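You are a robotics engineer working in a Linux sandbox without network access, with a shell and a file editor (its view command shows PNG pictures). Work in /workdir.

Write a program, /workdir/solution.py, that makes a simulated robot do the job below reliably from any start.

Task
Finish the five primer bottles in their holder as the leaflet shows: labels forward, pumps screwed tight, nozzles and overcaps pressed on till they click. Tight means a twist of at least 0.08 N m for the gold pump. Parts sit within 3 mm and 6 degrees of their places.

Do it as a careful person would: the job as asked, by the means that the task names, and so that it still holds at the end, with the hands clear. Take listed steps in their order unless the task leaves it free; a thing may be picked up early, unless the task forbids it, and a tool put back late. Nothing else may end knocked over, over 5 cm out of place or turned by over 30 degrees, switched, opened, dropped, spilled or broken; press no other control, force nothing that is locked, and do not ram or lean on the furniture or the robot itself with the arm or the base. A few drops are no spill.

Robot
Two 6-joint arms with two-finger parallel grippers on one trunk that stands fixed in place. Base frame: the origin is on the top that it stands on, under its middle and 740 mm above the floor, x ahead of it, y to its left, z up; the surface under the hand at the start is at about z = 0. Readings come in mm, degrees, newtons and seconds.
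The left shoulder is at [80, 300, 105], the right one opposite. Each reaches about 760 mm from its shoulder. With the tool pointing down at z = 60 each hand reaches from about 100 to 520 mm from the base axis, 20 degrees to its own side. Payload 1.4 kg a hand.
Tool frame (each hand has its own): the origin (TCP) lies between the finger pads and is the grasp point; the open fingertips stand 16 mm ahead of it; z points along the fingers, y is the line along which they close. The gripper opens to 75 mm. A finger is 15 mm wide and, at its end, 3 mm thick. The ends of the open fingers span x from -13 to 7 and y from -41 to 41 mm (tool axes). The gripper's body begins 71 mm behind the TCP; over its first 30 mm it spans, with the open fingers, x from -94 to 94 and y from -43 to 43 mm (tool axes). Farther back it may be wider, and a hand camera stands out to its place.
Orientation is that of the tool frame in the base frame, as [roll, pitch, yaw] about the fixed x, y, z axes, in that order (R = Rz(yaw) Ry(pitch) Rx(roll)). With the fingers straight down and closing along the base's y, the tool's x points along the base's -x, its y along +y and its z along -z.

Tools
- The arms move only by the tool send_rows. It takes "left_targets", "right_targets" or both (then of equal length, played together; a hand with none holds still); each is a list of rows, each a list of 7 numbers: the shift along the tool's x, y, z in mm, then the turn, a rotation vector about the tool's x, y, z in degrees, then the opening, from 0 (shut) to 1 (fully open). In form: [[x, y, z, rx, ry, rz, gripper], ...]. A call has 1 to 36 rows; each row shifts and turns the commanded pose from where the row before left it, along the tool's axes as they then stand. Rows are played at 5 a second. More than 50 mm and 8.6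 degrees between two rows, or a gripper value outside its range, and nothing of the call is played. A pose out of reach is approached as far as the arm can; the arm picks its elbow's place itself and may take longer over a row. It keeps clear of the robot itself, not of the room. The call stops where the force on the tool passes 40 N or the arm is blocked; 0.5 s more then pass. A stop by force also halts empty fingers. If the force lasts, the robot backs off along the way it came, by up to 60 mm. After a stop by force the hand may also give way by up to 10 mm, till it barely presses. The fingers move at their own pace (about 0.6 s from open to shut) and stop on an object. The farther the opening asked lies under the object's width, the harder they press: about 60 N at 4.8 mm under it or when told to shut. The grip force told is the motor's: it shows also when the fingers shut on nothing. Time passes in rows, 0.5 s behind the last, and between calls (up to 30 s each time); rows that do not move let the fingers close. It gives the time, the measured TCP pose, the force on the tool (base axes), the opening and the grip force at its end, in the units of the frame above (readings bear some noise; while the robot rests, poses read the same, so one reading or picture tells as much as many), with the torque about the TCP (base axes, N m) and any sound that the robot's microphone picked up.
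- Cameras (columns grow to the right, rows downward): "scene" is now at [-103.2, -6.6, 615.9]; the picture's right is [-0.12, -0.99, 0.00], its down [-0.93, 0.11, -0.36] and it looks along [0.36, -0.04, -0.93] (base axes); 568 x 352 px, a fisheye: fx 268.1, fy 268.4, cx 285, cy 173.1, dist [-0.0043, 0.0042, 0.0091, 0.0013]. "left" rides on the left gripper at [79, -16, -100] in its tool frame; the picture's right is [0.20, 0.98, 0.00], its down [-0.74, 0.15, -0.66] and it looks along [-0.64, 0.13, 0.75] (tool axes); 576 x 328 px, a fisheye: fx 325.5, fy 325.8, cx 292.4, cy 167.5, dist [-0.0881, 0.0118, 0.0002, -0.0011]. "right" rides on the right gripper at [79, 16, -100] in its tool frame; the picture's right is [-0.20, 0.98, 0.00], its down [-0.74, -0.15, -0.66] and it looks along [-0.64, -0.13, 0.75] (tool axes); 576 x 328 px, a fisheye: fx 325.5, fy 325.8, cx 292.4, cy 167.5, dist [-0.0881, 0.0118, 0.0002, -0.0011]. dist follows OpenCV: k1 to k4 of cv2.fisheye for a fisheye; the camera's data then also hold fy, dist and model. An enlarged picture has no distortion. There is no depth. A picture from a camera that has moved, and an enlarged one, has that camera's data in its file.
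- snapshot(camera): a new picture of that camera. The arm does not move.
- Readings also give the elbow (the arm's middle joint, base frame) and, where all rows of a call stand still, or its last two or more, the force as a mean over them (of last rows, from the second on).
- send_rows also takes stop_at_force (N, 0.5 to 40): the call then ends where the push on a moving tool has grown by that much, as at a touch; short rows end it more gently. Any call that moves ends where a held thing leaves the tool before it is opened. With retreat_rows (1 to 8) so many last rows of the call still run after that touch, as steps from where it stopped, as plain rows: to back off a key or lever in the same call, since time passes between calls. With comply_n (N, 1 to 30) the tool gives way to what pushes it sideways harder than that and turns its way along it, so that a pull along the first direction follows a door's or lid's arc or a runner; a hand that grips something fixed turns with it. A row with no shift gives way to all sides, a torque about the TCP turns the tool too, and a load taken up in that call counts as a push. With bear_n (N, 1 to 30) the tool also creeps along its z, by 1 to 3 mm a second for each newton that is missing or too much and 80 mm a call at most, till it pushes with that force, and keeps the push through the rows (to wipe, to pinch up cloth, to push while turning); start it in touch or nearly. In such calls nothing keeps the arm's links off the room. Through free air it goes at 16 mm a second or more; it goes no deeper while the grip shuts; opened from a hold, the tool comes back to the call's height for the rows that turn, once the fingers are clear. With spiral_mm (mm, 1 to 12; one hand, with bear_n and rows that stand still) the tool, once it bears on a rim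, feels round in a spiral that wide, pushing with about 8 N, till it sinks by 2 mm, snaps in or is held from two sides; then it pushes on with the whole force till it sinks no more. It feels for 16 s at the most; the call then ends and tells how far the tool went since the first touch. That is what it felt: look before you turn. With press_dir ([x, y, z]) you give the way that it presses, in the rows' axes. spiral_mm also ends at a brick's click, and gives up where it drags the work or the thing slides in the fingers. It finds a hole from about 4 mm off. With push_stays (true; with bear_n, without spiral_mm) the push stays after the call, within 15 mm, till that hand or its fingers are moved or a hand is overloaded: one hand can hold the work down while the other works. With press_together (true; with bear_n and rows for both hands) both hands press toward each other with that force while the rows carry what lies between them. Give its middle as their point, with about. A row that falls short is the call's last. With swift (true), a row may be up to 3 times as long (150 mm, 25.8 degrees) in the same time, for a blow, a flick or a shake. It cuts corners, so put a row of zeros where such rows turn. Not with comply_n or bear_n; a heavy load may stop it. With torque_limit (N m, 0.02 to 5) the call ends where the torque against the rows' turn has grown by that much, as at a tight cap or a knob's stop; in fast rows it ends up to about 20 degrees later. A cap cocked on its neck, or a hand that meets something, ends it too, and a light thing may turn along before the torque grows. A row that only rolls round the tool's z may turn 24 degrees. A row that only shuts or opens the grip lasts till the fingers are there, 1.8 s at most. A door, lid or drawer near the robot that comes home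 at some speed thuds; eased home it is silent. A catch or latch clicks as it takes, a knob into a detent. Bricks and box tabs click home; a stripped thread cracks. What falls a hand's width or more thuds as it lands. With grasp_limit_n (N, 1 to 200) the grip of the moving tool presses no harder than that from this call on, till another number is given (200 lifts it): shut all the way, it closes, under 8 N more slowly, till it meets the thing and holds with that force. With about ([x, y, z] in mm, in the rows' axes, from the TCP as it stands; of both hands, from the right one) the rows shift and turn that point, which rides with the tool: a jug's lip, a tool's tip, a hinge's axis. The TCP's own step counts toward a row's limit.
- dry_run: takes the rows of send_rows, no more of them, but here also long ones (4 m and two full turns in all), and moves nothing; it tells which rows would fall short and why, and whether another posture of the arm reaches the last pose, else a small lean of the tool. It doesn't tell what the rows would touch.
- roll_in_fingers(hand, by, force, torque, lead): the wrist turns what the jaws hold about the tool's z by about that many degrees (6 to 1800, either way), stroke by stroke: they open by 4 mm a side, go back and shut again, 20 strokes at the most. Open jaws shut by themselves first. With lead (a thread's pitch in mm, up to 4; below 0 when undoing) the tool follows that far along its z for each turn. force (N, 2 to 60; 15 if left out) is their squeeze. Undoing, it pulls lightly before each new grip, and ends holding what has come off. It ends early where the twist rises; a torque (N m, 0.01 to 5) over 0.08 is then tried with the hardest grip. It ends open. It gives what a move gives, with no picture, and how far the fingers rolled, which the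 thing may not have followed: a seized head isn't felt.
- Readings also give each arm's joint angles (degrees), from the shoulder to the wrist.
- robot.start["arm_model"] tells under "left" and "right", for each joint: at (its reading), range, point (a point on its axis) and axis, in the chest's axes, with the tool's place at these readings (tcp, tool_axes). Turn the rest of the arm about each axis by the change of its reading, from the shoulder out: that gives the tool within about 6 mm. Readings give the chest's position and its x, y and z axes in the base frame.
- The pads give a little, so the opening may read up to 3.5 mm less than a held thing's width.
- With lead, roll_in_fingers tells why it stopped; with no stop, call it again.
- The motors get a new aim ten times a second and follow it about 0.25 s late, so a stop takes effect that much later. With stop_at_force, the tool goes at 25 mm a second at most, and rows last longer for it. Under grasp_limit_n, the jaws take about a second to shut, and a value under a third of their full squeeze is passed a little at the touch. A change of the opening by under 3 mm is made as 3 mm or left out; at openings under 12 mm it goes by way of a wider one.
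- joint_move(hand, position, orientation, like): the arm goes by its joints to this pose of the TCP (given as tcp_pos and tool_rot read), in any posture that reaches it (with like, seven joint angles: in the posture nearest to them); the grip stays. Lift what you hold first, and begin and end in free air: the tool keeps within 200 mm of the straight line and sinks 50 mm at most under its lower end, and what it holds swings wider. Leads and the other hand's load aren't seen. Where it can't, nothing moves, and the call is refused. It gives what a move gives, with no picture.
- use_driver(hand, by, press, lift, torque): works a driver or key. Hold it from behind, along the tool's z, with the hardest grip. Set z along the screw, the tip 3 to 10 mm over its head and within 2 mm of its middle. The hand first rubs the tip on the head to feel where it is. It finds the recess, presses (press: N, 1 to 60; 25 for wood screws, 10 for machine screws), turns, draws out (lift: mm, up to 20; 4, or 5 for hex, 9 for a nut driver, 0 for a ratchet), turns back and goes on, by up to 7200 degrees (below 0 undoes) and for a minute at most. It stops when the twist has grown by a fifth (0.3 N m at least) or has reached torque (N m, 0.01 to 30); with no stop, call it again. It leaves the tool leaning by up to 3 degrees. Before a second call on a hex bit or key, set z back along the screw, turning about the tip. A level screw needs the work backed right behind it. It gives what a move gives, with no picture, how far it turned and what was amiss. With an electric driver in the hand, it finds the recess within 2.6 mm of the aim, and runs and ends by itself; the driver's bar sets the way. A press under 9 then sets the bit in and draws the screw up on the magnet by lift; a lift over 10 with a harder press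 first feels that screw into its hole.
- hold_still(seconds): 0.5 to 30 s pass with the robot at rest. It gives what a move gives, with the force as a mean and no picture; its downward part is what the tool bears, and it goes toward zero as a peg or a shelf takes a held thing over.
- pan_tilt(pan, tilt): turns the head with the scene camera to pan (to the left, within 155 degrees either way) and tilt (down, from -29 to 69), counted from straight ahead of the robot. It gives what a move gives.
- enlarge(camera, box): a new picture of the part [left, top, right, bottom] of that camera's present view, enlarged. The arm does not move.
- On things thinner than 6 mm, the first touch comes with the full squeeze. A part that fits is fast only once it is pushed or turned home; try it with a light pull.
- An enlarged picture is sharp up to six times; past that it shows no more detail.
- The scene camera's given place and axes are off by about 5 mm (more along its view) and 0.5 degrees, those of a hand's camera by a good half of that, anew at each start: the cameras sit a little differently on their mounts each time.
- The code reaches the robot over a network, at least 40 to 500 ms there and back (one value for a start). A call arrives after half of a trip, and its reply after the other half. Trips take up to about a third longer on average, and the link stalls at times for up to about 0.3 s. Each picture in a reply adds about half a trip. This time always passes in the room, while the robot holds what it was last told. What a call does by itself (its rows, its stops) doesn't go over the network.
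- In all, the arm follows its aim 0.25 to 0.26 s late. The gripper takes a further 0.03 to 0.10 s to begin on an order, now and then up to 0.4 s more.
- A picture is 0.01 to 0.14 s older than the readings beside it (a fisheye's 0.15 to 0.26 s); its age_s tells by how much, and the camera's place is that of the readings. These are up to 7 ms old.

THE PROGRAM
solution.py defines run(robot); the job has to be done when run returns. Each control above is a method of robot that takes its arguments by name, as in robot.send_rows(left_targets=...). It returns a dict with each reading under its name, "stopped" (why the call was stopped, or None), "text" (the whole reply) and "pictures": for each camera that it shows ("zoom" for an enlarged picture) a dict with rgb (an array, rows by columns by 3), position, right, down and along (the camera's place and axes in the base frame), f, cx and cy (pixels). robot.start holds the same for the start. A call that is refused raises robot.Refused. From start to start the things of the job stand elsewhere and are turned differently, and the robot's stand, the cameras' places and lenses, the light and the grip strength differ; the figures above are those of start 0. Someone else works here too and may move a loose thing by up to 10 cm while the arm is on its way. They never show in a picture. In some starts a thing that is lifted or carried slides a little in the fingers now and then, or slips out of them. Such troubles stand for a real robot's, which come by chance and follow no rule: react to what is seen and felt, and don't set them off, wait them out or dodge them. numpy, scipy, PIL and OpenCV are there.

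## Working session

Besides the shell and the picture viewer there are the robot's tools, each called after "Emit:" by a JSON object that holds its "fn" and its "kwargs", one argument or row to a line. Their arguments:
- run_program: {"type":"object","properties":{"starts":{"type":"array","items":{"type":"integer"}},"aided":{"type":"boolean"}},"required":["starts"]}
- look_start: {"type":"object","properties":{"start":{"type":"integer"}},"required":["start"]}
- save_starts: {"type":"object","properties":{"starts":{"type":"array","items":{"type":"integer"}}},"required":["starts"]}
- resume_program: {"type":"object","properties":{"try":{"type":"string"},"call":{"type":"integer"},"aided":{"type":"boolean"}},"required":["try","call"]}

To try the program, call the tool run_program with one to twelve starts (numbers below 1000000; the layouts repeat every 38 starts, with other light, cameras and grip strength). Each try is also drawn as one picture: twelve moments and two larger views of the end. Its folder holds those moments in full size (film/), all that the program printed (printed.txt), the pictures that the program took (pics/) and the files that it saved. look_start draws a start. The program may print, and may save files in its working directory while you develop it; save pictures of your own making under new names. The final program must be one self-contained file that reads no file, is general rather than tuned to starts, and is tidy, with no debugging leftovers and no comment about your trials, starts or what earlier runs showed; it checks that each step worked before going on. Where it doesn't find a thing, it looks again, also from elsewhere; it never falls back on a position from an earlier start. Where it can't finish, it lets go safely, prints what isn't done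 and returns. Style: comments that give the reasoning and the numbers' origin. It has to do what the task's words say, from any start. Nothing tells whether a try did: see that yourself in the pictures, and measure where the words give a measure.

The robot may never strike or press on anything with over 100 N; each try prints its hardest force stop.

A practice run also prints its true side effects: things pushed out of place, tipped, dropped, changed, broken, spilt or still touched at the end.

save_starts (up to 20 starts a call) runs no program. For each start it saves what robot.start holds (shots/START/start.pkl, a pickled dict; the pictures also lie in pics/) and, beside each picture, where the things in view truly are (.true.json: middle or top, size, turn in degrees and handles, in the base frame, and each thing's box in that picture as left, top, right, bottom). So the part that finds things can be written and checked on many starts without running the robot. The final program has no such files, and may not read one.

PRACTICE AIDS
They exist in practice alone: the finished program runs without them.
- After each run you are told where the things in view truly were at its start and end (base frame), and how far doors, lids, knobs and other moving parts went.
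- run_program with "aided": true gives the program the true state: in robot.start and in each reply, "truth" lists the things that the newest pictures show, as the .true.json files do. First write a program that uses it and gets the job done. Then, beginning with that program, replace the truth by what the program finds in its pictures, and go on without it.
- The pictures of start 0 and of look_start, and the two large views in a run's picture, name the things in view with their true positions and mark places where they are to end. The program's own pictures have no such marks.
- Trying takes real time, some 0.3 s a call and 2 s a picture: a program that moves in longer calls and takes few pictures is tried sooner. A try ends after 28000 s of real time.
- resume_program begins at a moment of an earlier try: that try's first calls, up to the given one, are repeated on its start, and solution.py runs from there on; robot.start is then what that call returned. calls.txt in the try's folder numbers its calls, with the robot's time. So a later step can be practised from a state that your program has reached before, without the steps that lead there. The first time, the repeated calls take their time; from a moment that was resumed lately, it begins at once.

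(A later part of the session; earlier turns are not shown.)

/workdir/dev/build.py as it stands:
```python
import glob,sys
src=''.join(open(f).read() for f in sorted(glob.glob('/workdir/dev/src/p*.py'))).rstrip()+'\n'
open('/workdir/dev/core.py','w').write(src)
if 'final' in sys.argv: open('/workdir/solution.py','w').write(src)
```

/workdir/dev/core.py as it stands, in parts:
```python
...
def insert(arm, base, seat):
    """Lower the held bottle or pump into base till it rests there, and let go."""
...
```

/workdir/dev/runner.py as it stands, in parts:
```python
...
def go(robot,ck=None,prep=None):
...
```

```bash
cd /workdir/dev/src; cat p9_handling.py
```

```text
# ======================================================================================
# Taking a part and putting it down
# ======================================================================================

def look_at(arm, point, radius=62.0):
    """A close view; a field of this size is still sharp, yet does not resolve the glossy rims."""
    return arm.rig.look(arm, around(point, radius))


def measure(view, thing, others, reach, spread, twists=(0.0,), pivot=None):
    """A thing's pose in a view, if it lies within reach mm of where it was thought to be."""
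    starts = (thing.pose, locate(view, thing, others, reach, twists))
    fit = max((Fit([view], thing, others, spread, reach=7, pivot=pivot, start=start) for start in starts),
              key=lambda each: each.score)
    trace("measure", view, thing, fit, others)
    if fit.score < 0.55 or fit.count < 25 or fit.seen < 0.2 * (thing.kind in KINDS):
        raise Trouble(f"the {thing.kind} is not where it should be")
    return fit.pose


def measure_base(view, base, others, pivot):
    """Where the holder or a bottle in it seems to be; if it shows too little, the calibration has to do."""
    try:
        return measure(view, base, others, 4, (2, 2, 1, 0.3, 0.3, 0.7), pivot=pivot)
    except Trouble:
        return base.pose


def remeasure(view, part, others, reach):
    """Measure a loose part anew. The bench fixes its height and tilt."""
    twists = (0, -7, 7) if part.kind in COLOURS or not stands(part) else (0,)
    on_bench = part.corners()[:, 2].min() < 4 and not 0.1 < abs(part.axis[2]) < 0.99
    rest = (0.7, 0.4, 0.4) if on_bench else (3, 4, 4)
    part.pose = measure(view, part, others, reach, (reach, reach, *rest, 8), twists)


def inspect(arm, part):
    """Measure the part with the hand's camera, and also those that the fingers have to pass."""
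    view = look_at(arm, part.middle, 74)
    remeasure(view, part, arm.rig.besides(part), 12.0)
    for other in arm.rig.besides(part):
        if other.kind in KINDS and other.distance(apply(part.pose, part.skin)).min() < 35:
            with contextlib.suppress(Trouble):
                remeasure(view, other, arm.rig.besides(other), 4.0)


def measure_hold(arm, view):
    """Measure how the held part sits. The pads centre it and keep it square to them, but it may slide."""
    part, axes = arm.held, arm.pose[:3, :3]
    pivot, others, fits = part.point(arm.grip.height), arm.rig.besides(part), []
    for tilts, reach, spread in (((0,), 3, (1.5, 0.3, 1.5, 0.7, 3, 1.5)),
                                 (range(-24, 25, 8), 12, (6, 0.3, 6, 0.7, 12, 1.5))):
        starts = [(0.0, part.pose)]
        for tilt in tilts:
            guess = part.at(moved(part.pose, np.r_[0, 0, 0, tilt * axes[:, 1]], pivot))
            score, pixels = best_shift(view, guess, others, reach * view.scale(pivot))
            starts.append((score, shift(*view.pose[:3, :2] @ pixels / view.scale(pivot)) @ guess.pose))
        fits += [Fit([view], part, others, spread, reach=7, axes=axes, pivot=pivot, start=start)
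                 for _, start in sorted(starts, key=lambda each: -each[0])[:3]]
        # The wide search may find something by chance, so it has to match clearly better.
        fit = max(fits, key=lambda each: each.score - 0.1 * (fits.index(each) > 1))
        if fit.score > 0.72:
            break
    trace("hold", view, part, fit, others)
    if fit.score < 0.5:
        raise Trouble(f"the {part.kind} is not in the fingers as it should be")
    part.pose, arm.hold = fit.pose, inv(arm.pose) @ fit.pose


def holds(arm, grip):
    """The pads give a little, so the opening reads up to 3.5 mm less than the part's width."""
    return max(grip.width - 4.5, 1.0) < arm.width < grip.width + 1.5


def approach(moves):
    """Bring the hand before the part for the first of these moves that the arm can make. Gives that, or None."""
    failed = collections.defaultdict(list)
    for move in moves:
        arm, T = move.arm, move.part.pose @ inv(move.hold)
        if len(failed[arm]) < 25 and not any(abs(arm.inverse(T) - q).max() < 9 for q in failed[arm]):
            take_turn(arm)
            arm.opening = move.grip.opening
            try:
                travel(arm, arm.inverse(drawn_back(T, HOVER)), onward=[drawn_back(T, -3)])
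                return move
            except NoWay:
                failed[arm].append(arm.inverse(T))
    return None


def grasp(move):
    """Go in from before the part, and shut the fingers on it."""
    arm, part, grip = move.arm, move.part, move.grip
    T = part.pose @ inv(move.hold)
    steer(arm, drawn_back(T, 35), 1.5)
    steer(arm, T, 0.8)
    set_opening(arm, 0.0, grasp_limit_n=grip.squeeze)
    trace("gripped", arm)
    if not holds(arm, grip):
        raise Trouble(f"the fingers did not get hold of the {part.kind}")
    hold = inv(arm.pose) @ part.pose
    hold[1, 3] -= apply(hold, (0, 0, grip.height))[1]
    arm.held, arm.grip, arm.hold = part, grip, aligned(hold, hold[:3, 2] * (1, 0, 1), apply(hold, (0, 0, grip.height)))


def pick(move):
    arm, part = move.arm, move.part
    believed = part.middle
    inspect(arm, part)
    if norm(part.middle - believed) > 6:
        steer(arm, drawn_back(part.pose @ inv(move.hold), HOVER), 3.0)
        inspect(arm, part)
    if rate_grasps(arm, part, move.grip, (part.pose @ inv(move.hold))[None])[0] < -1:
        raise Trouble(f"there is no room for the fingers at the {part.kind}")
    grasp(move)
    rise(arm, 30)
    measure_hold(arm, look_at(arm, part.middle))


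def let_go(arm, height):
    """Open a little and draw back straight up."""
    opening, arm.held = min(arm.width + 12, FULL_OPENING), None
    set_opening(arm, opening)
    rise(arm, height)


def bring(arm, goals, height):
    """Carry the held part to that height over the first of these goals that the arm can get to."""
    for goal in goals[:12]:
        T = goal @ inv(arm.hold)
        with contextlib.suppress(NoWay):
            travel(arm, reachable(arm, raised(T, height)), margin=15.0, onward=[raised(T, -3)])
            return goal
    raise Trouble(f"the {arm.held.kind} cannot be brought there as it is held")


def put_down(arm, wished=()):
    """Put the held part on the bench: in the wished pose if there is one, else wherever there is room."""
    part = arm.held
    others = sorted(rests(arm, part, arm.grip, arm.hold, free_spots(arm.rig, part)), key=lambda each: -each[0])
    T = bring(arm, [*wished, *(pose for _, pose in others)], 35) @ inv(arm.hold)
    measure_hold(arm, look_at(arm, part.middle))
    T = raised(T, max(-apply(T @ arm.hold, part.skin)[:, 2].min(), 2 - lowest(arm, arm.inverse(T))))
    steer(arm, raised(T, 5), 1.5)
    go_through(arm, line(arm.pose, raised(T, -1), 3.0))
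    let_go(arm, 35)
    part.pose = come_to_rest(part, part.pose).pose


# ======================================================================================
# Fitting the parts
# ======================================================================================

# The height of each part's lower end over the bottle's, once it is home; measured in pictures.
SEATS = {"pump": 9.2, "nozzle": 87.0, "overcap": 78.2}
PUMP_LOOSE, THREAD_PITCH = 15.7, 3.2  # an unscrewed pump rests on the thread, two turns higher


def stack_pieces(colour, count):
    """What shows of a bottle and the parts on it; count is 1 for the bare bottle."""
    body, neck, mouth, *labels = SHAPES[colour]
    collar, step, stem, _, _, nozzle, overcap = (
        piece.raised(height) for kind, height in SEATS.items() for piece in SHAPES[kind])
    return [body, *labels] + ([neck, mouth], [collar, step, stem], [collar, step, nozzle], [collar, overcap])[count - 1]


def carry_over(arm, base, seat):
    """Carry the held part to just above its seat on base. Gives the seat, turned as suits the arm best."""
    goals, scores = seatings(arm, arm.held, arm.hold, seat, base)
    order = np.argsort(-scores)
    return bring(arm, goals[order[scores[order] > -1]], STROKES[arm.held.kind] + 16)


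def line_up(arm, base, seat):
    """Bring the held part just over where it meets base. Gives the tool's pose that seats it.

    Both are measured in one picture, so that what is left of the arm's errors drops out.
    """
    part, stroke = arm.held, STROKES[arm.held.kind]
    entry = apply(seat, (0, 0, stroke))
    steer(arm, raised(seat @ inv(arm.hold), stroke + 13), 4.0)
    view = look_at(arm, (entry + part.middle) / 2, 55 + part.radius * 0.8)
    measure_hold(arm, view)
    T = measure_base(view, base, arm.rig.besides(base), entry) @ inv(base.pose) @ seat @ inv(arm.hold)
    steer(arm, raised(T, stroke + 4), 1.0 if part.kind == "pump" else 0.6, point=arm.hold[:3, 3])
    return T


def height_left(arm, T):
    """How far the held part is from where the tool's pose T would put it."""
    return (arm.pose @ arm.hold)[2, 3] - (T @ arm.hold)[2, 3]


def push_down(arm, T, overshoot):
    """Push the held part toward the tool's pose T, aiming at most so far past it. Tells whether it got there.

    The arm gives by 1 to 3 mm for each newton, so the overshoot sets the force. A snap ends the push.
    """
    snaps, start = arm.rig.snaps, height_left(arm, T)
    heights = np.linspace(start, -overshoot, int((start + overshoot) / 3.5) + 2)[1:]
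    for some in np.array_split(heights, max(len(heights) // 3, 1)):
        reply = arm.rig.play({arm: aims_for(arm, [raised(T, height) for height in some])})
        force, left = reply[arm.name + "_ft_force"][2], height_left(arm, T)
        trace("push", some[-1], left, force, arm.rig.snaps - snaps)
        on_rim = left > 5 and left - some[-1] > min(overshoot + 4, 18)
        if arm.rig.snaps > snaps or reply["stopped"] or force > 30 or on_rim or left < -6:
            break
    relax(arm)
    return arm.rig.snaps > snaps or abs(left) < 3.5 and (overshoot < 10 or force > 22)


def insert(arm, base, seat):
    """Lower the held bottle or pump into base till it rests there, and let go."""
    part = arm.held
    for _ in range(4):
        T = line_up(arm, base, seat)
        with contextlib.suppress(Blocked):
            if part.kind == "pump":  # the thin tube finds its way, but the collar has little play
                steer(arm, raised(T, 14), 0.9, point=apply(arm.hold, (0, 0, 52)))
            if push_down(arm, T, 6.0):
                let_go(arm, 30)
                part.pose = seat
                return
        relax(arm)
    raise Trouble(f"the {part.kind} does not go in")


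def press(arm, T):
    """Press the held nozzle or overcap toward T; it snaps at 10 to 13 N. Tells whether it is home.

    Once it has entered it is let go in any case: drawn back, it would take the bottle along.
    """
    part = arm.held
    try:
        return push_down(arm, T, 80.0)
    finally:
        if height_left(arm, T) < STROKES[part.kind] - 3:
            let_go(arm, 25)


def press_on(arm, base, seat):
    kind = arm.held.kind
    for _ in range(4):
        if press(arm, line_up(arm, base, seat)):
            return
        if not arm.held:
            break
    raise Trouble(f"the {kind} did not snap on")


def measure_seated(arm, part, base):
    """Look at a part that should be on its seat; gives its pose there, and base's, as they seem to the arm."""
    pivot = part.point(GRIPS[part.kind][0].height)
    view = look_at(arm, pivot, 75)
    base = base.at(measure_base(view, base, arm.rig.besides(base), pivot)), base
    others = arm.rig.besides(part, base[1]) + [base[0]]
    error = base[0].pose @ inv(base[1].pose)
    return measure(view, part.at(error @ part.pose), others, 8, (0.7, 0.7, 6, 2, 2, 3), pivot=pivot), error


class Screwing:
    """Screws a pump down from above, stroke by stroke.

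    The fingers stand 44 mm off the wrist's axis, so the whole arm has to go round with them.
    """

    FINGERTIPS = 67.0  # over the bottle's lower end: on the collar, loose or tight, and clear of the shoulder
    OPENING = 39.0

    def __init__(self, rig, stack, pump):
        self.rig, self.stack, self.pump = rig, stack, pump
        self.point = stack.point(self.FINGERTIPS)
        self.arm = self.first = self.span = None

    def pose(self, angle):
        """The tool's pose so far, clockwise, from where a stroke begins."""
        return hand_pose(self.point, self.first - angle, np.zeros_like(angle)) @ shift(z=-16)

    def turned(self):
        return (self.first - heading(-self.arm.pose[:3, 0]) + 60) % 360 - 60

    def strokes(self):
        """The strokes for which there is room, as (arm, first heading, span); the long and roomy ones first."""
        self.first, runs = 0.0, []
        poses = self.pose(np.arange(0, 360, 5.0))
        for arm in self.rig.arms:
            scores = rate(arm, [poses, raised(poses, 8)], self.OPENING, [self.stack, self.pump])
            for first, count in itertools.product(range(0, 72, 2), range(7, 42, 4)):
                worst = scores[(first + np.arange(count)) % 72].min()
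                if worst > 0:
                    runs.append((count + 2 * min(worst, 9) + 6 * (not arm.parked), arm, -5.0 * first, 5.0 * (count - 1)))
        return [run[1:] for run in sorted(runs, key=lambda run: -run[0])]

    def approach(self):
        for self.arm, self.first, self.span in self.strokes()[:60:3]:
            take_turn(self.arm)
            self.arm.opening = self.OPENING
            with contextlib.suppress(NoWay):
                travel(self.arm, reachable(self.arm, raised(self.pose(0), 42)), margin=15.0,
                       onward=self.pose(np.linspace(0, self.span + 3, 7)))
                return
        raise Trouble("no hand has room to turn the pump")

    def swing(self, to, sink=0.0, **options):
        angles = np.linspace(self.turned(), to, int(abs(to - self.turned()) / 7.5) + 2)[1:]
        poses = [raised(self.pose(angle), -sink * (1 + angle / 360 * THREAD_PITCH / 2)) for angle in angles]
        self.arm.lead = np.zeros(6)  # it changes all along the stroke
        return self.rig.play({self.arm: aims_for(self.arm, poses)}, **options)["stopped"]

    def run(self):
        self.approach()
        arm, stack = self.arm, self.stack
        view = look_at(arm, stack.point(60), 70)
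        self.point = apply(measure_base(view, stack, self.rig.besides(stack), self.point), (0, 0, self.FINGERTIPS))
        steer(arm, arm.forward(reachable(arm, raised(self.pose(0), 25))), 1.5)
        # The twist passes 0.08 N m some 30 degrees before a hard stop. A stop at 0.3 N m is well
        # above the wrist's friction, and counts once a fresh grip meets it again at once.
        total, stops = 0.0, 0
        while stops < 2:
            if total > 1500:
                raise Trouble("the pump does not get tight")
            steer(arm, self.pose(0), 0.9)
            set_opening(arm, 0.0, grasp_limit_n=35.0)
            if not holds(arm, GRIPS["pump"][0]):
                raise Trouble("the fingers did not get hold of the pump's collar")
            stopped = self.swing(self.span, sink=2.0, torque_limit=0.3)
            trace("stroke", self.turned(), stopped)
            if stopped and "torque" not in stopped:
                raise Trouble("the hand was stopped while it turned the pump")
            stops = 0 if not stopped else stops + 1 if self.turned() < 30 else 1
            total += max(self.turned(), 40)
            set_opening(arm, self.OPENING)
            find_aim(arm)
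            if stops < 2 and self.swing(0.0):
                raise Trouble("the hand was stopped on its way back round the pump")
        rise(arm, 35)
        if total < 500:  # it takes two turns from where it rests, so see whether it is down
            self.pump.pose = stack.pose @ shift(z=SEATS["pump"])
            seen, error = measure_seated(arm, self.pump, stack)
            trace("tight", (inv(error @ self.pump.pose) @ seen)[2, 3])
            if (inv(error @ self.pump.pose) @ seen)[2, 3] > 2.5:
                raise Trouble("the pump is stuck before it is down")
```

```bash
cd /workdir; cat > solution.py <<'E'
import sys; sys.path.insert(0,'/workdir/dev')
from runner import *
def run(robot): go(robot)
E
cd dev; python build.py; cat exp_cal.py; cat src/p7_survey.py
```

```text
"""Common start of experiments: calibrate, and take the parts from the stored truth."""
from core import *
from harness import *
import os,warnings; warnings.simplefilter('ignore')
np.set_printoptions(precision=1,suppress=True,linewidth=200)
LOG=None
def log(*a):
    global LOG
    if LOG is None: LOG=open('log.txt','w')
    print(*a,file=LOG,flush=True)
def truth_parts(st):
    parts=[]
    for t in truth_of(st):
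        k=t['name'].split(); k=k[0] if k[-1]=='bottle' else k[-1]; c=np.array(t['centre'],float)
        if k=='pump': parts.append(Thing(k,shift(*c)@turn('z',t['yaw']+90)@turn('y',90)@shift(z=-43)))
        else: parts.append(Thing(k,shift(c[0],c[1],0)@turn('z',t['yaw']+90)))
    return parts
def setup(robot):
    st=int(os.getcwd().split('start')[-1]); g=Rig(robot); record_views(g,robot)
    g.play({a:a.aims_along([PARKED],1) for a in g.arms})
    sq=np.array([(1,1,0),(1,-1,0),(-1,1,0),(-1,-1,0)])
    g.turn_head(0,58); v=g.look(None,np.array([300,50,0])+sq*(100,480,0))
    H=find_holder([v]); H.pose=Fit([v],H,[],[10,10,.01,.01,.01,3],reach=8).pose
    K=Thing('rack',H.pose@shift(60,-240))
    g.things=[H,K,*[Thing('robot',np.eye(4),p) for p in TRUNK]]+[Thing('other',H.pose,p) for p in FITTINGS]
    cal=Calibration(g,[H,K]); robot.tag='cal'
    for pan in (30,0,-30):
        g.turn_head(pan,58); cal.sight(None,g.look(None,np.vstack([H.corners(),K.corners()])))
    g.things.append(find_leaflet([v],H))
    for a in g.arms:
        cal.run(a,9); travel(a,PARKED)
    g.cal,g.H,g.K=cal,H,K
    robot.tag='survey'; survey(g,H,KINDS,8); g.parts=[t for t in g.things if t.kind in KINDS]
    log('sightings',[(type(s).__name__[0],s.arm and s.arm.name[0]) for s in cal.sightings])
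    log('rack',twist_of(inv(H.pose)@K.pose),'holder',twist_of(H.pose))
    for a in g.arms: log(a.name,a.errors[OFFSET],a.errors[MOUNT],a.errors[FOOT])
    log('checkpoint at call',robot.n)
    checkpoint(g,g,'rig.pkl')
    return g
from dbg import overlay
class Tracer:
    def __init__(s,g,robot): s.g,s.robot,s.ims=g,robot,[]; HOOK[:]=[s]
    def __call__(s,what,*a):
        n=s.robot.n
        if what in('measure','hold'):
            view,thing,fit,others=a; d=motion_between(thing.pose,fit.pose,fit.pivot)
            if what=='hold': arm=[x for x in s.g.arms if x.held is thing][0]; d=np.kron(np.eye(2),arm.pose[:3,:3].T)@d
            log(f'  [{n}] {what} {thing.kind} score {fit.score:.2f} seen {fit.seen:.2f} moved',d)
            s.show(view,[thing.at(fit.pose)],others,f'{n} {what} {fit.score:.2f}')
        elif what=='gripped': log(f'  [{n}] gripped width',a[0].width,'force',s.g.readings[a[0].name+'_finger_force'])
        elif what=='match': pass
        else: log(f'  [{n}]',what,*a)
    def show(s,view,things,others=(),text=''):
        os.makedirs('dbg',exist_ok=True); cv2.imwrite(f'dbg/{s.robot.n:04d}_{len(s.ims)%10}.jpg',overlay(view,things,others,text=text)); s.ims.append(1)
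def resume(robot,path):
    g=pickle.load(open(path,'rb')); g.robot=robot; g.readings=robot.start; record_views(g,robot); return g
def brief(r):
    keep=[l for l in r['text'].split('\n') if not any(k in l for k in('_tcp_pos','tool_rot','joint angles','elbow','chest','head pan','joints allow','clock','_ft_force','wrist_torque','gripper_width','finger_force','mean force'))]
    return f"stopped={r['stopped']} "+' | '.join(keep)
def felt(a,r): return np.array(r[a.name+'_ft_force']),np.array(r[a.name+'_wrist_torque'])*100
def ck(g,robot,what=''):
    log('checkpoint',robot.n,what); checkpoint(g,g,f'ck{robot.n}.pkl')
def seat(g,a,p,b,label='seat'):
    v=look_at(a,b.point(65),70); bp=measure(v,b,g.besides(b),3,(2,2,1,.3,.3,1)); pp=measure(v,p,g.besides(p),4,(2,2,4,3,3,.1),pivot=p.point(GRIPS[p.kind][0].height))
    if bp is not None and pp is not None: d=inv(bp)@pp; h=GRIPS[p.kind][0].height; log('  '+label,apply(d,(0,0,h))-(0,0,h),'tilt',d[:2,2]*57.3); return d
def put_pump(g,a,p,b):
    goal=b.pose@shift(z=16); poses,scores=rate_placings(a,p,a.hold,goal,[p,b]); k=scores.argmax(); spin=turn('z',10*k)
    travel(a,reachable(a,raised(poses[k],60+15)),15); glide(a,raised(poses[k],60+8))
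    v=look_at(a,b.point(105),95); measure_hold(a,v,(1,.3,1.5,.7,3,1))
    bp=measure(v,b,g.besides(b),4,(2,2,1,.3,.3,1))
    if bp is not None: goal=shift(*apply(bp,(0,0,75))-b.point(75))@goal
    T=goal@spin@inv(a.hold); settle(a,raised(T,60+6),1.,point=a.hold[:3,3])
    r=glide(a,raised(T,25),stride=6,steady=True,stop_at_force=8); settle(a,raised(T,25),1.,point=apply(a.hold,(0,0,45)))
    r=glide(a,raised(T,-5),stride=4,steady=True,stop_at_force=8); log('  in',twist_of(inv(goal@spin)@p.pose),felt(a,r),brief(r))
    let_go(a,25); p.pose=b.pose@shift(z=16)
def yaw_run(g,p,b,z):
    best=None; yaws=np.arange(0,360,5)
    for a in g.arms:
        ok=rate(a,hand_pose(np.r_[b.pose[:2,3],z],yaws,0*yaws)@shift(z=-8),36,6,[p,b])>0
        for k in range(72):
            n=0
            while n<71 and ok[(k-n)%72]: n+=1
            if best is None or n>best[0]: best=(n,a,yaws[k])
    return best[1],best[2],5*(best[0]-1)


# ======================================================================================
# Finding the bench's fittings
# ======================================================================================

def slab(xs, ys, zs):
    return box(xs, ys, zs, "other", traced=False)


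# What else is there, with a little to spare: these count from the holder's middle ...
FITTINGS = [[slab((-90, 165), (-720, -495), (0, 75)), slab((110, 420), (-900, -495), (0, 350))],  # tester stand
            [slab((425, 600), (-900, 700), (0, 900))], [slab((-600, 600), (620, 800), (0, 900))]]  # wall, shelves
# ... and these from the base: the head's pole and the arms' feet.
SHAPES["pole"] = [lathe([(53, 0), (53, 14)], "robot"),
                  Piece([(x + dx, y, z) for x, z in ((5, 0), (-185, 600)) for dx in (-42, 42) for y in (-38, 38)], "robot")]
SHAPES["foot"] = [slab((-37, 36), (-101, 101), (0, 8))]
# The leaflet is a board that leans back by 30 degrees; its frame lies in the middle of its foot.
SHAPES["leaflet"] = [
    Piece(apply(turn("y", 30), list(itertools.product((0, 4), (-210, 210), (0, 335)))), "white"),
    Piece([(x, y, z) for x, z in ((6, 0), (175, 0), (171, 288)) for y in (-208, 208)], "other", traced=False)]


def top_view(views, colours, xs, ys, z):
    """How much each point of a grid at that height has one of these colours, in the view that says most."""
    points = np.stack([*np.meshgrid(xs, ys, indexing="ij"), np.full((len(xs), len(ys)), z)], -1)
    result = np.zeros(points.shape[:2], np.float32)
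    for view in views:
        pixels = view.project(points)
        result = np.maximum(result, view.shows(pixels) * sum(sample(view.likeness(c), pixels) for c in colours))
    return result


def find_holder(views):
    """The holder is the slate bar of its size with none of that colour round it."""
    xs, ys = np.arange(120, 520, 2.0), np.arange(-560, 620, 2.0)
    dark = top_view(views, ("slate", "black"), xs, ys, HOLDER_TOP - 3)
    inside, around = (cv2.boxFilter(dark, -1, size, normalize=False, borderType=cv2.BORDER_CONSTANT)
                      for size in ((151, 33), (171, 53)))
    i, j = np.unravel_index((2 * inside - around).argmax(), dark.shape)
    return Thing("holder", shift(xs[i], ys[j]))


def find_leaflet(views, holder):
    """Its foot is the place behind the holder where the bench turns white over the board's width."""
    xs, ys = holder.pose[0, 3] + np.arange(150, 330, 2.0), holder.pose[1, 3] + np.arange(-400, 500, 2.0)
    white = cv2.boxFilter(top_view(views, ("white",), xs, ys, 0), -1, (210, 7), borderType=cv2.BORDER_CONSTANT)
    rise = white[8:] - white[:-8]
    i, j = np.unravel_index(rise.argmax(), rise.shape)
    leaflet = Thing("leaflet", shift(xs[i + 4], ys[j]))
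    leaflet.pose = Fit(views, leaflet, [], (5, 8, 0.01, 0.01, 0.5, 3), reach=14, pivot=leaflet.pose[:3, 3]).pose
    return leaflet


# ======================================================================================
# Finding the parts
# ======================================================================================

# The patch by which a part is first noticed: its colour, its size and its height in the part.
PATCHES = {colour: (colour, 42.0, 36.0) for colour in COLOURS}
PATCHES.update(pump=("gold", 24.0, 63.0), nozzle=("white", 16.0, 7.0), overcap=("dark", 28.0, 15.0))
KINDS = {**dict.fromkeys(COLOURS, 1), "pump": 5, "nozzle": 5, "overcap": 5}
BENCH_FRONT = -40.0


def patch_map(view, kind):
    colour = PATCHES[kind][0]
    return np.clip(view.likeness(colour) / 1.5 - 1.5, 0, 1) if colour == "dark" else view.likeness(colour)


def patches(view, kind):
    """Pixels at which the view has a patch of that kind's colour and size."""
    size = PATCHES[kind][1] * view.scale(view.on_level(view.size / 2, 0))
    skip = max(int(size / 12), 1)
    image = cv2.blur(patch_map(view, kind), (skip, skip))[::skip, ::skip]
    inner, outer = (cv2.GaussianBlur(image, (0, 0), share * size / skip) for share in (0.22, 0.7))
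    standing_out = inner - 0.8 * outer
    peaks = (standing_out == cv2.dilate(standing_out, np.ones((7, 7)))) & (standing_out > 0.15)
    return np.argwhere(peaks)[:, ::-1] * float(skip)


def unhidden(view, points, others):
    """Which of these points the view shows."""
    reach, rays = norm(points - view.eye, axis=1), unit(points - view.eye)
    free = view.shows(view.project(points)) & (view.depth(points) > 20)
    for _, _, hits in first_hits(view.eye, rays, list(others) + view.robot_parts):
        free &= hits > reach
    return free


def quality_of(view, part, fit, others):
    """From 0 to 1: how well outline and colour agree with the part, and how much of it shows."""
    whole = Outline(view, part, [], free=True)
    showing = fit.seen * whole.total / max(len(whole.points), 1)
    main = part.pieces[0]
    inside = apply(part.pose, main.middle + np.vstack([(main.corners[::3] - main.middle) * k for k in (0.4, 0.75)]))
    inside = inside[unhidden(view, inside, others)]
    filled = sample(patch_map(view, part.kind), view.project(inside)).mean() if len(inside) else 0.0
    score = fit.score
    if part.kind == "nozzle" and score > 0.4:  # its shaded side is as bright as the wood, so go by colour
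        contrast = Outline(view, part, others).contrast(np.zeros((1, 1, 2)), 2 * view.scale(part.middle))
        score = np.clip(contrast / 0.6, 0, 1).sum() / max(len(contrast), 1)
    return score * min(showing + 0.25, 1) * min(filled / 0.45, 1)


def rest_poses(kind, odd):
    """The ways in which such a part rests, with its patch over the origin: the usual or the odd ones."""
    to_patch = shift(z=-PATCHES[kind][2])
    radius = SHAPES[kind][0].half[0]

    def lying(height, tilt, spins=(0,)):
        return [shift(z=height) @ turn("z", yaw) @ turn("y", tilt) @ turn("z", spin) @ to_patch
                for yaw in range(0, 360 if kind in COLOURS + ("pump",) else 180, 10) for spin in spins]

    if kind == "pump":  # an odd one leans on the holder or lies on it
        return lying(13, 110) + lying(21, 128) + lying(radius + HOLDER_TOP, 90) if odd else lying(radius, 90)
    if odd:
        return lying(radius, 90, (0, 90) if kind in COLOURS else (0,))
    return list(turn("z", np.arange(0, 180 if kind in COLOURS else 1, 12)))


def match(view, kind, pixel, others, odd):
    """The part of that kind that best explains the patch at pixel, with its quality; or None."""
    guesses = []
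    for pose in rest_poses(kind, odd):
        height = apply(pose, (0, 0, PATCHES[kind][2]))[2]
        patch = view.on_level(pixel, height)
        guess = Thing(kind, shift(*patch[:2]) @ pose)
        if min(other.distance(patch) for other in others) > 0 or odd:
            score, pixels = best_shift(view, guess, others, 0.25 * PATCHES[kind][1] * view.scale(patch))
            guesses.append((score, guess.at(shift(*view.on_level(pixel + pixels, height) - patch) @ guess.pose)))
    best = None
    for score, guess in sorted(guesses, key=lambda each: -each[0])[:3]:
        if score > 0.15:
            tilt = 6.0 if odd and kind == "pump" else 0.3
            fit = Fit([view], guess, others, (4, 4, 0.3, tilt, tilt, 8), reach=5)
            part = guess.at(fit.pose)
            part.quality = quality_of(view, part, fit, others)
            if best is None or part.quality > best.quality:
                best = part
    return best


def overlap(a, b):
    """Whether two things reach into each other by more than measuring can explain."""
    def cores(thing):
        return apply(thing.pose, np.vstack([piece.middle + (piece.corners[::5] - piece.middle) * k
                                            for piece in thing.pieces for k in (0, 0.5)]))
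    return a.distance(cores(b)).min() < -1.5 or b.distance(cores(a)).min() < -1.5


def unexplained(view, kind, pixel, others, odd):
    """Whether a patch lies over the bench and belongs to none of the others."""
    height = 40.0 if odd else 13.0 if kind == "pump" else PATCHES[kind][2]
    patch, bench = view.on_level(pixel[None], height), view.on_level(pixel[None], 0.0)
    return (patch[0, 0] > BENCH_FRONT and unhidden(view, patch, others)[0]
            and unhidden(view, bench, [other for other in others if other.kind == kind])[0])


def find_parts(views, wanted, known, odd=False):
    """The parts that the views show besides the known things; wanted tells how many of each kind are sought."""
    sought = [(view, kind, pixel) for kind, count in wanted.items() if count > 0
              for view in views for pixel in patches(view, kind)]
    parts = []
    for least in (0.82, 0.65):  # the sure ones first, as they may hide some of the others
        others = known + parts
        matches = [match(view, kind, pixel, others, odd) for view, kind, pixel in sought
                   if sum(part.kind == kind for part in parts) < wanted[kind]
                   and unexplained(view, kind, pixel, others, odd)]
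        for part in sorted(filter(None, matches), key=lambda each: -each.quality):
            trace("match", part)
            if (part.quality > least and sum(other.kind == part.kind for other in parts) < wanted[part.kind]
                    and not any(overlap(part, other) for other in parts + [k for k in known if k.kind in KINDS])):
                parts.append(part)
    return parts


def head_views(rig, holder):
    """The head camera's enlarged views of all the bench on which parts may lie."""
    views = []
    for y in holder.pose[1, 3] + np.array([410, 150, -110, -370]):
        rig.turn_head(0.8 * heading((380, y)), 56)
        views += [rig.look(None, ring(195, 20, x, y, n=8)) for x in (140, 460)]
    return views


class Search:
    """Keeps the odds that a missing part lies at each place, and takes a hand's camera where they are best."""

    def __init__(self, rig, holder):
        self.rig, self.dice = rig, np.random.default_rng(2)
        xs, ys = np.arange(0, 421 + holder.pose[0, 3] - 20, 20.0), holder.pose[1, 3] + np.arange(-480, 581, 20.0)
        cells = np.array([(x, y, 10.0) for x in xs for y in ys])
        bodies = rig.things + [arm.body()[1] for arm in rig.arms]
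        self.cells = cells[gaps(cells[:, None], 0.0, bodies) > 5]
        self.odds = np.ones(len(self.cells))

    def shown(self, view):
        """A cell counts as shown if the bench is in plain view for 10 mm round it."""
        return np.all([unhidden(view, self.cells + offset, self.rig.things) for offset in ring(10, 0, n=4)], axis=0)

    def note(self, views):
        for view in views:
            self.odds[self.shown(view)] *= 0.03

    def look(self):
        count = 250
        targets = self.cells[self.dice.choice(len(self.cells), count, p=self.odds / self.odds.sum())]
        yaw, slant, distance = self.dice.uniform((-180, 0, 250), (180, 35, 380), (count, 3)).T
        sight = hand_pose(targets, yaw, slant)
        eyes = targets - sight[:, :3, 2] * distance[:, None]
        options = []
        for arm in self.rig.arms:
            poses = hand_pose(eyes, yaw, slant - 27)  # at 27 degrees to the fingers the camera sees past their tips
            poses[:, :3, 3] -= poses[:, :3, :3] @ arm.mount[:3, 3]
            q = arm.inverse(poses)
            for k in np.flatnonzero(arm.room(q) > 3)[:25]:
                if lowest(arm, q[k]) > OVER_PARTS and clearance(arm, q[k:k + 1], FULL_OPENING)[0] > 30:
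                    near = norm(self.cells - targets[k], axis=1) < 0.3 * distance[k]
                    rays = self.cells[near] - eyes[k]
                    hits = first_hits(eyes[k], unit(rays), self.rig.things + [arm.body()[1]])
                    free = np.all([reach > norm(rays, axis=1) for _, _, reach in hits] + [near[near]], axis=0)
                    options.append((self.odds[near][free].sum(), arm, q[k], ring(0.4 * distance[k], 10, *targets[k, :2])))
        for _, arm, q, field in sorted(options, key=lambda each: -each[0])[:6]:
            try:
                take_turn(arm)
                arm.opening = FULL_OPENING
                travel(arm, q)
            except Trouble:
                continue
            view = self.rig.look(arm, field)
            self.note([view])
            return [view]
        return []


def survey(rig, holder, wanted, former):
    """Find the wanted loose parts afresh: with the head's camera, then with the hands' for the rest.

    former tells where they were before, if they have been found before; some may have fallen since.
    """
    for arm in rig.arms:
        park(arm)
    wanted, views = dict(wanted), head_views(rig, holder)

    def take_stock(views):
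        for odd in (False, True):
            sought = {kind: count for kind, count in wanted.items() if kind == "pump" or former or not odd}
            for part in find_parts(views, sought, rig.things, odd):
                rig.things.append(part)
                wanted[part.kind] -= 1

    take_stock(views)
    search = Search(rig, holder)
    search.note(views)
    for part in former:
        if not any(other.kind == part.kind and norm(other.middle - part.middle) < 15 for other in rig.things):
            search.odds[norm(search.cells[:, :2] - part.middle[:2], axis=1) < 45] *= 10
    for _ in range(12):
        if any(wanted.values()):
            take_stock(search.look())
```

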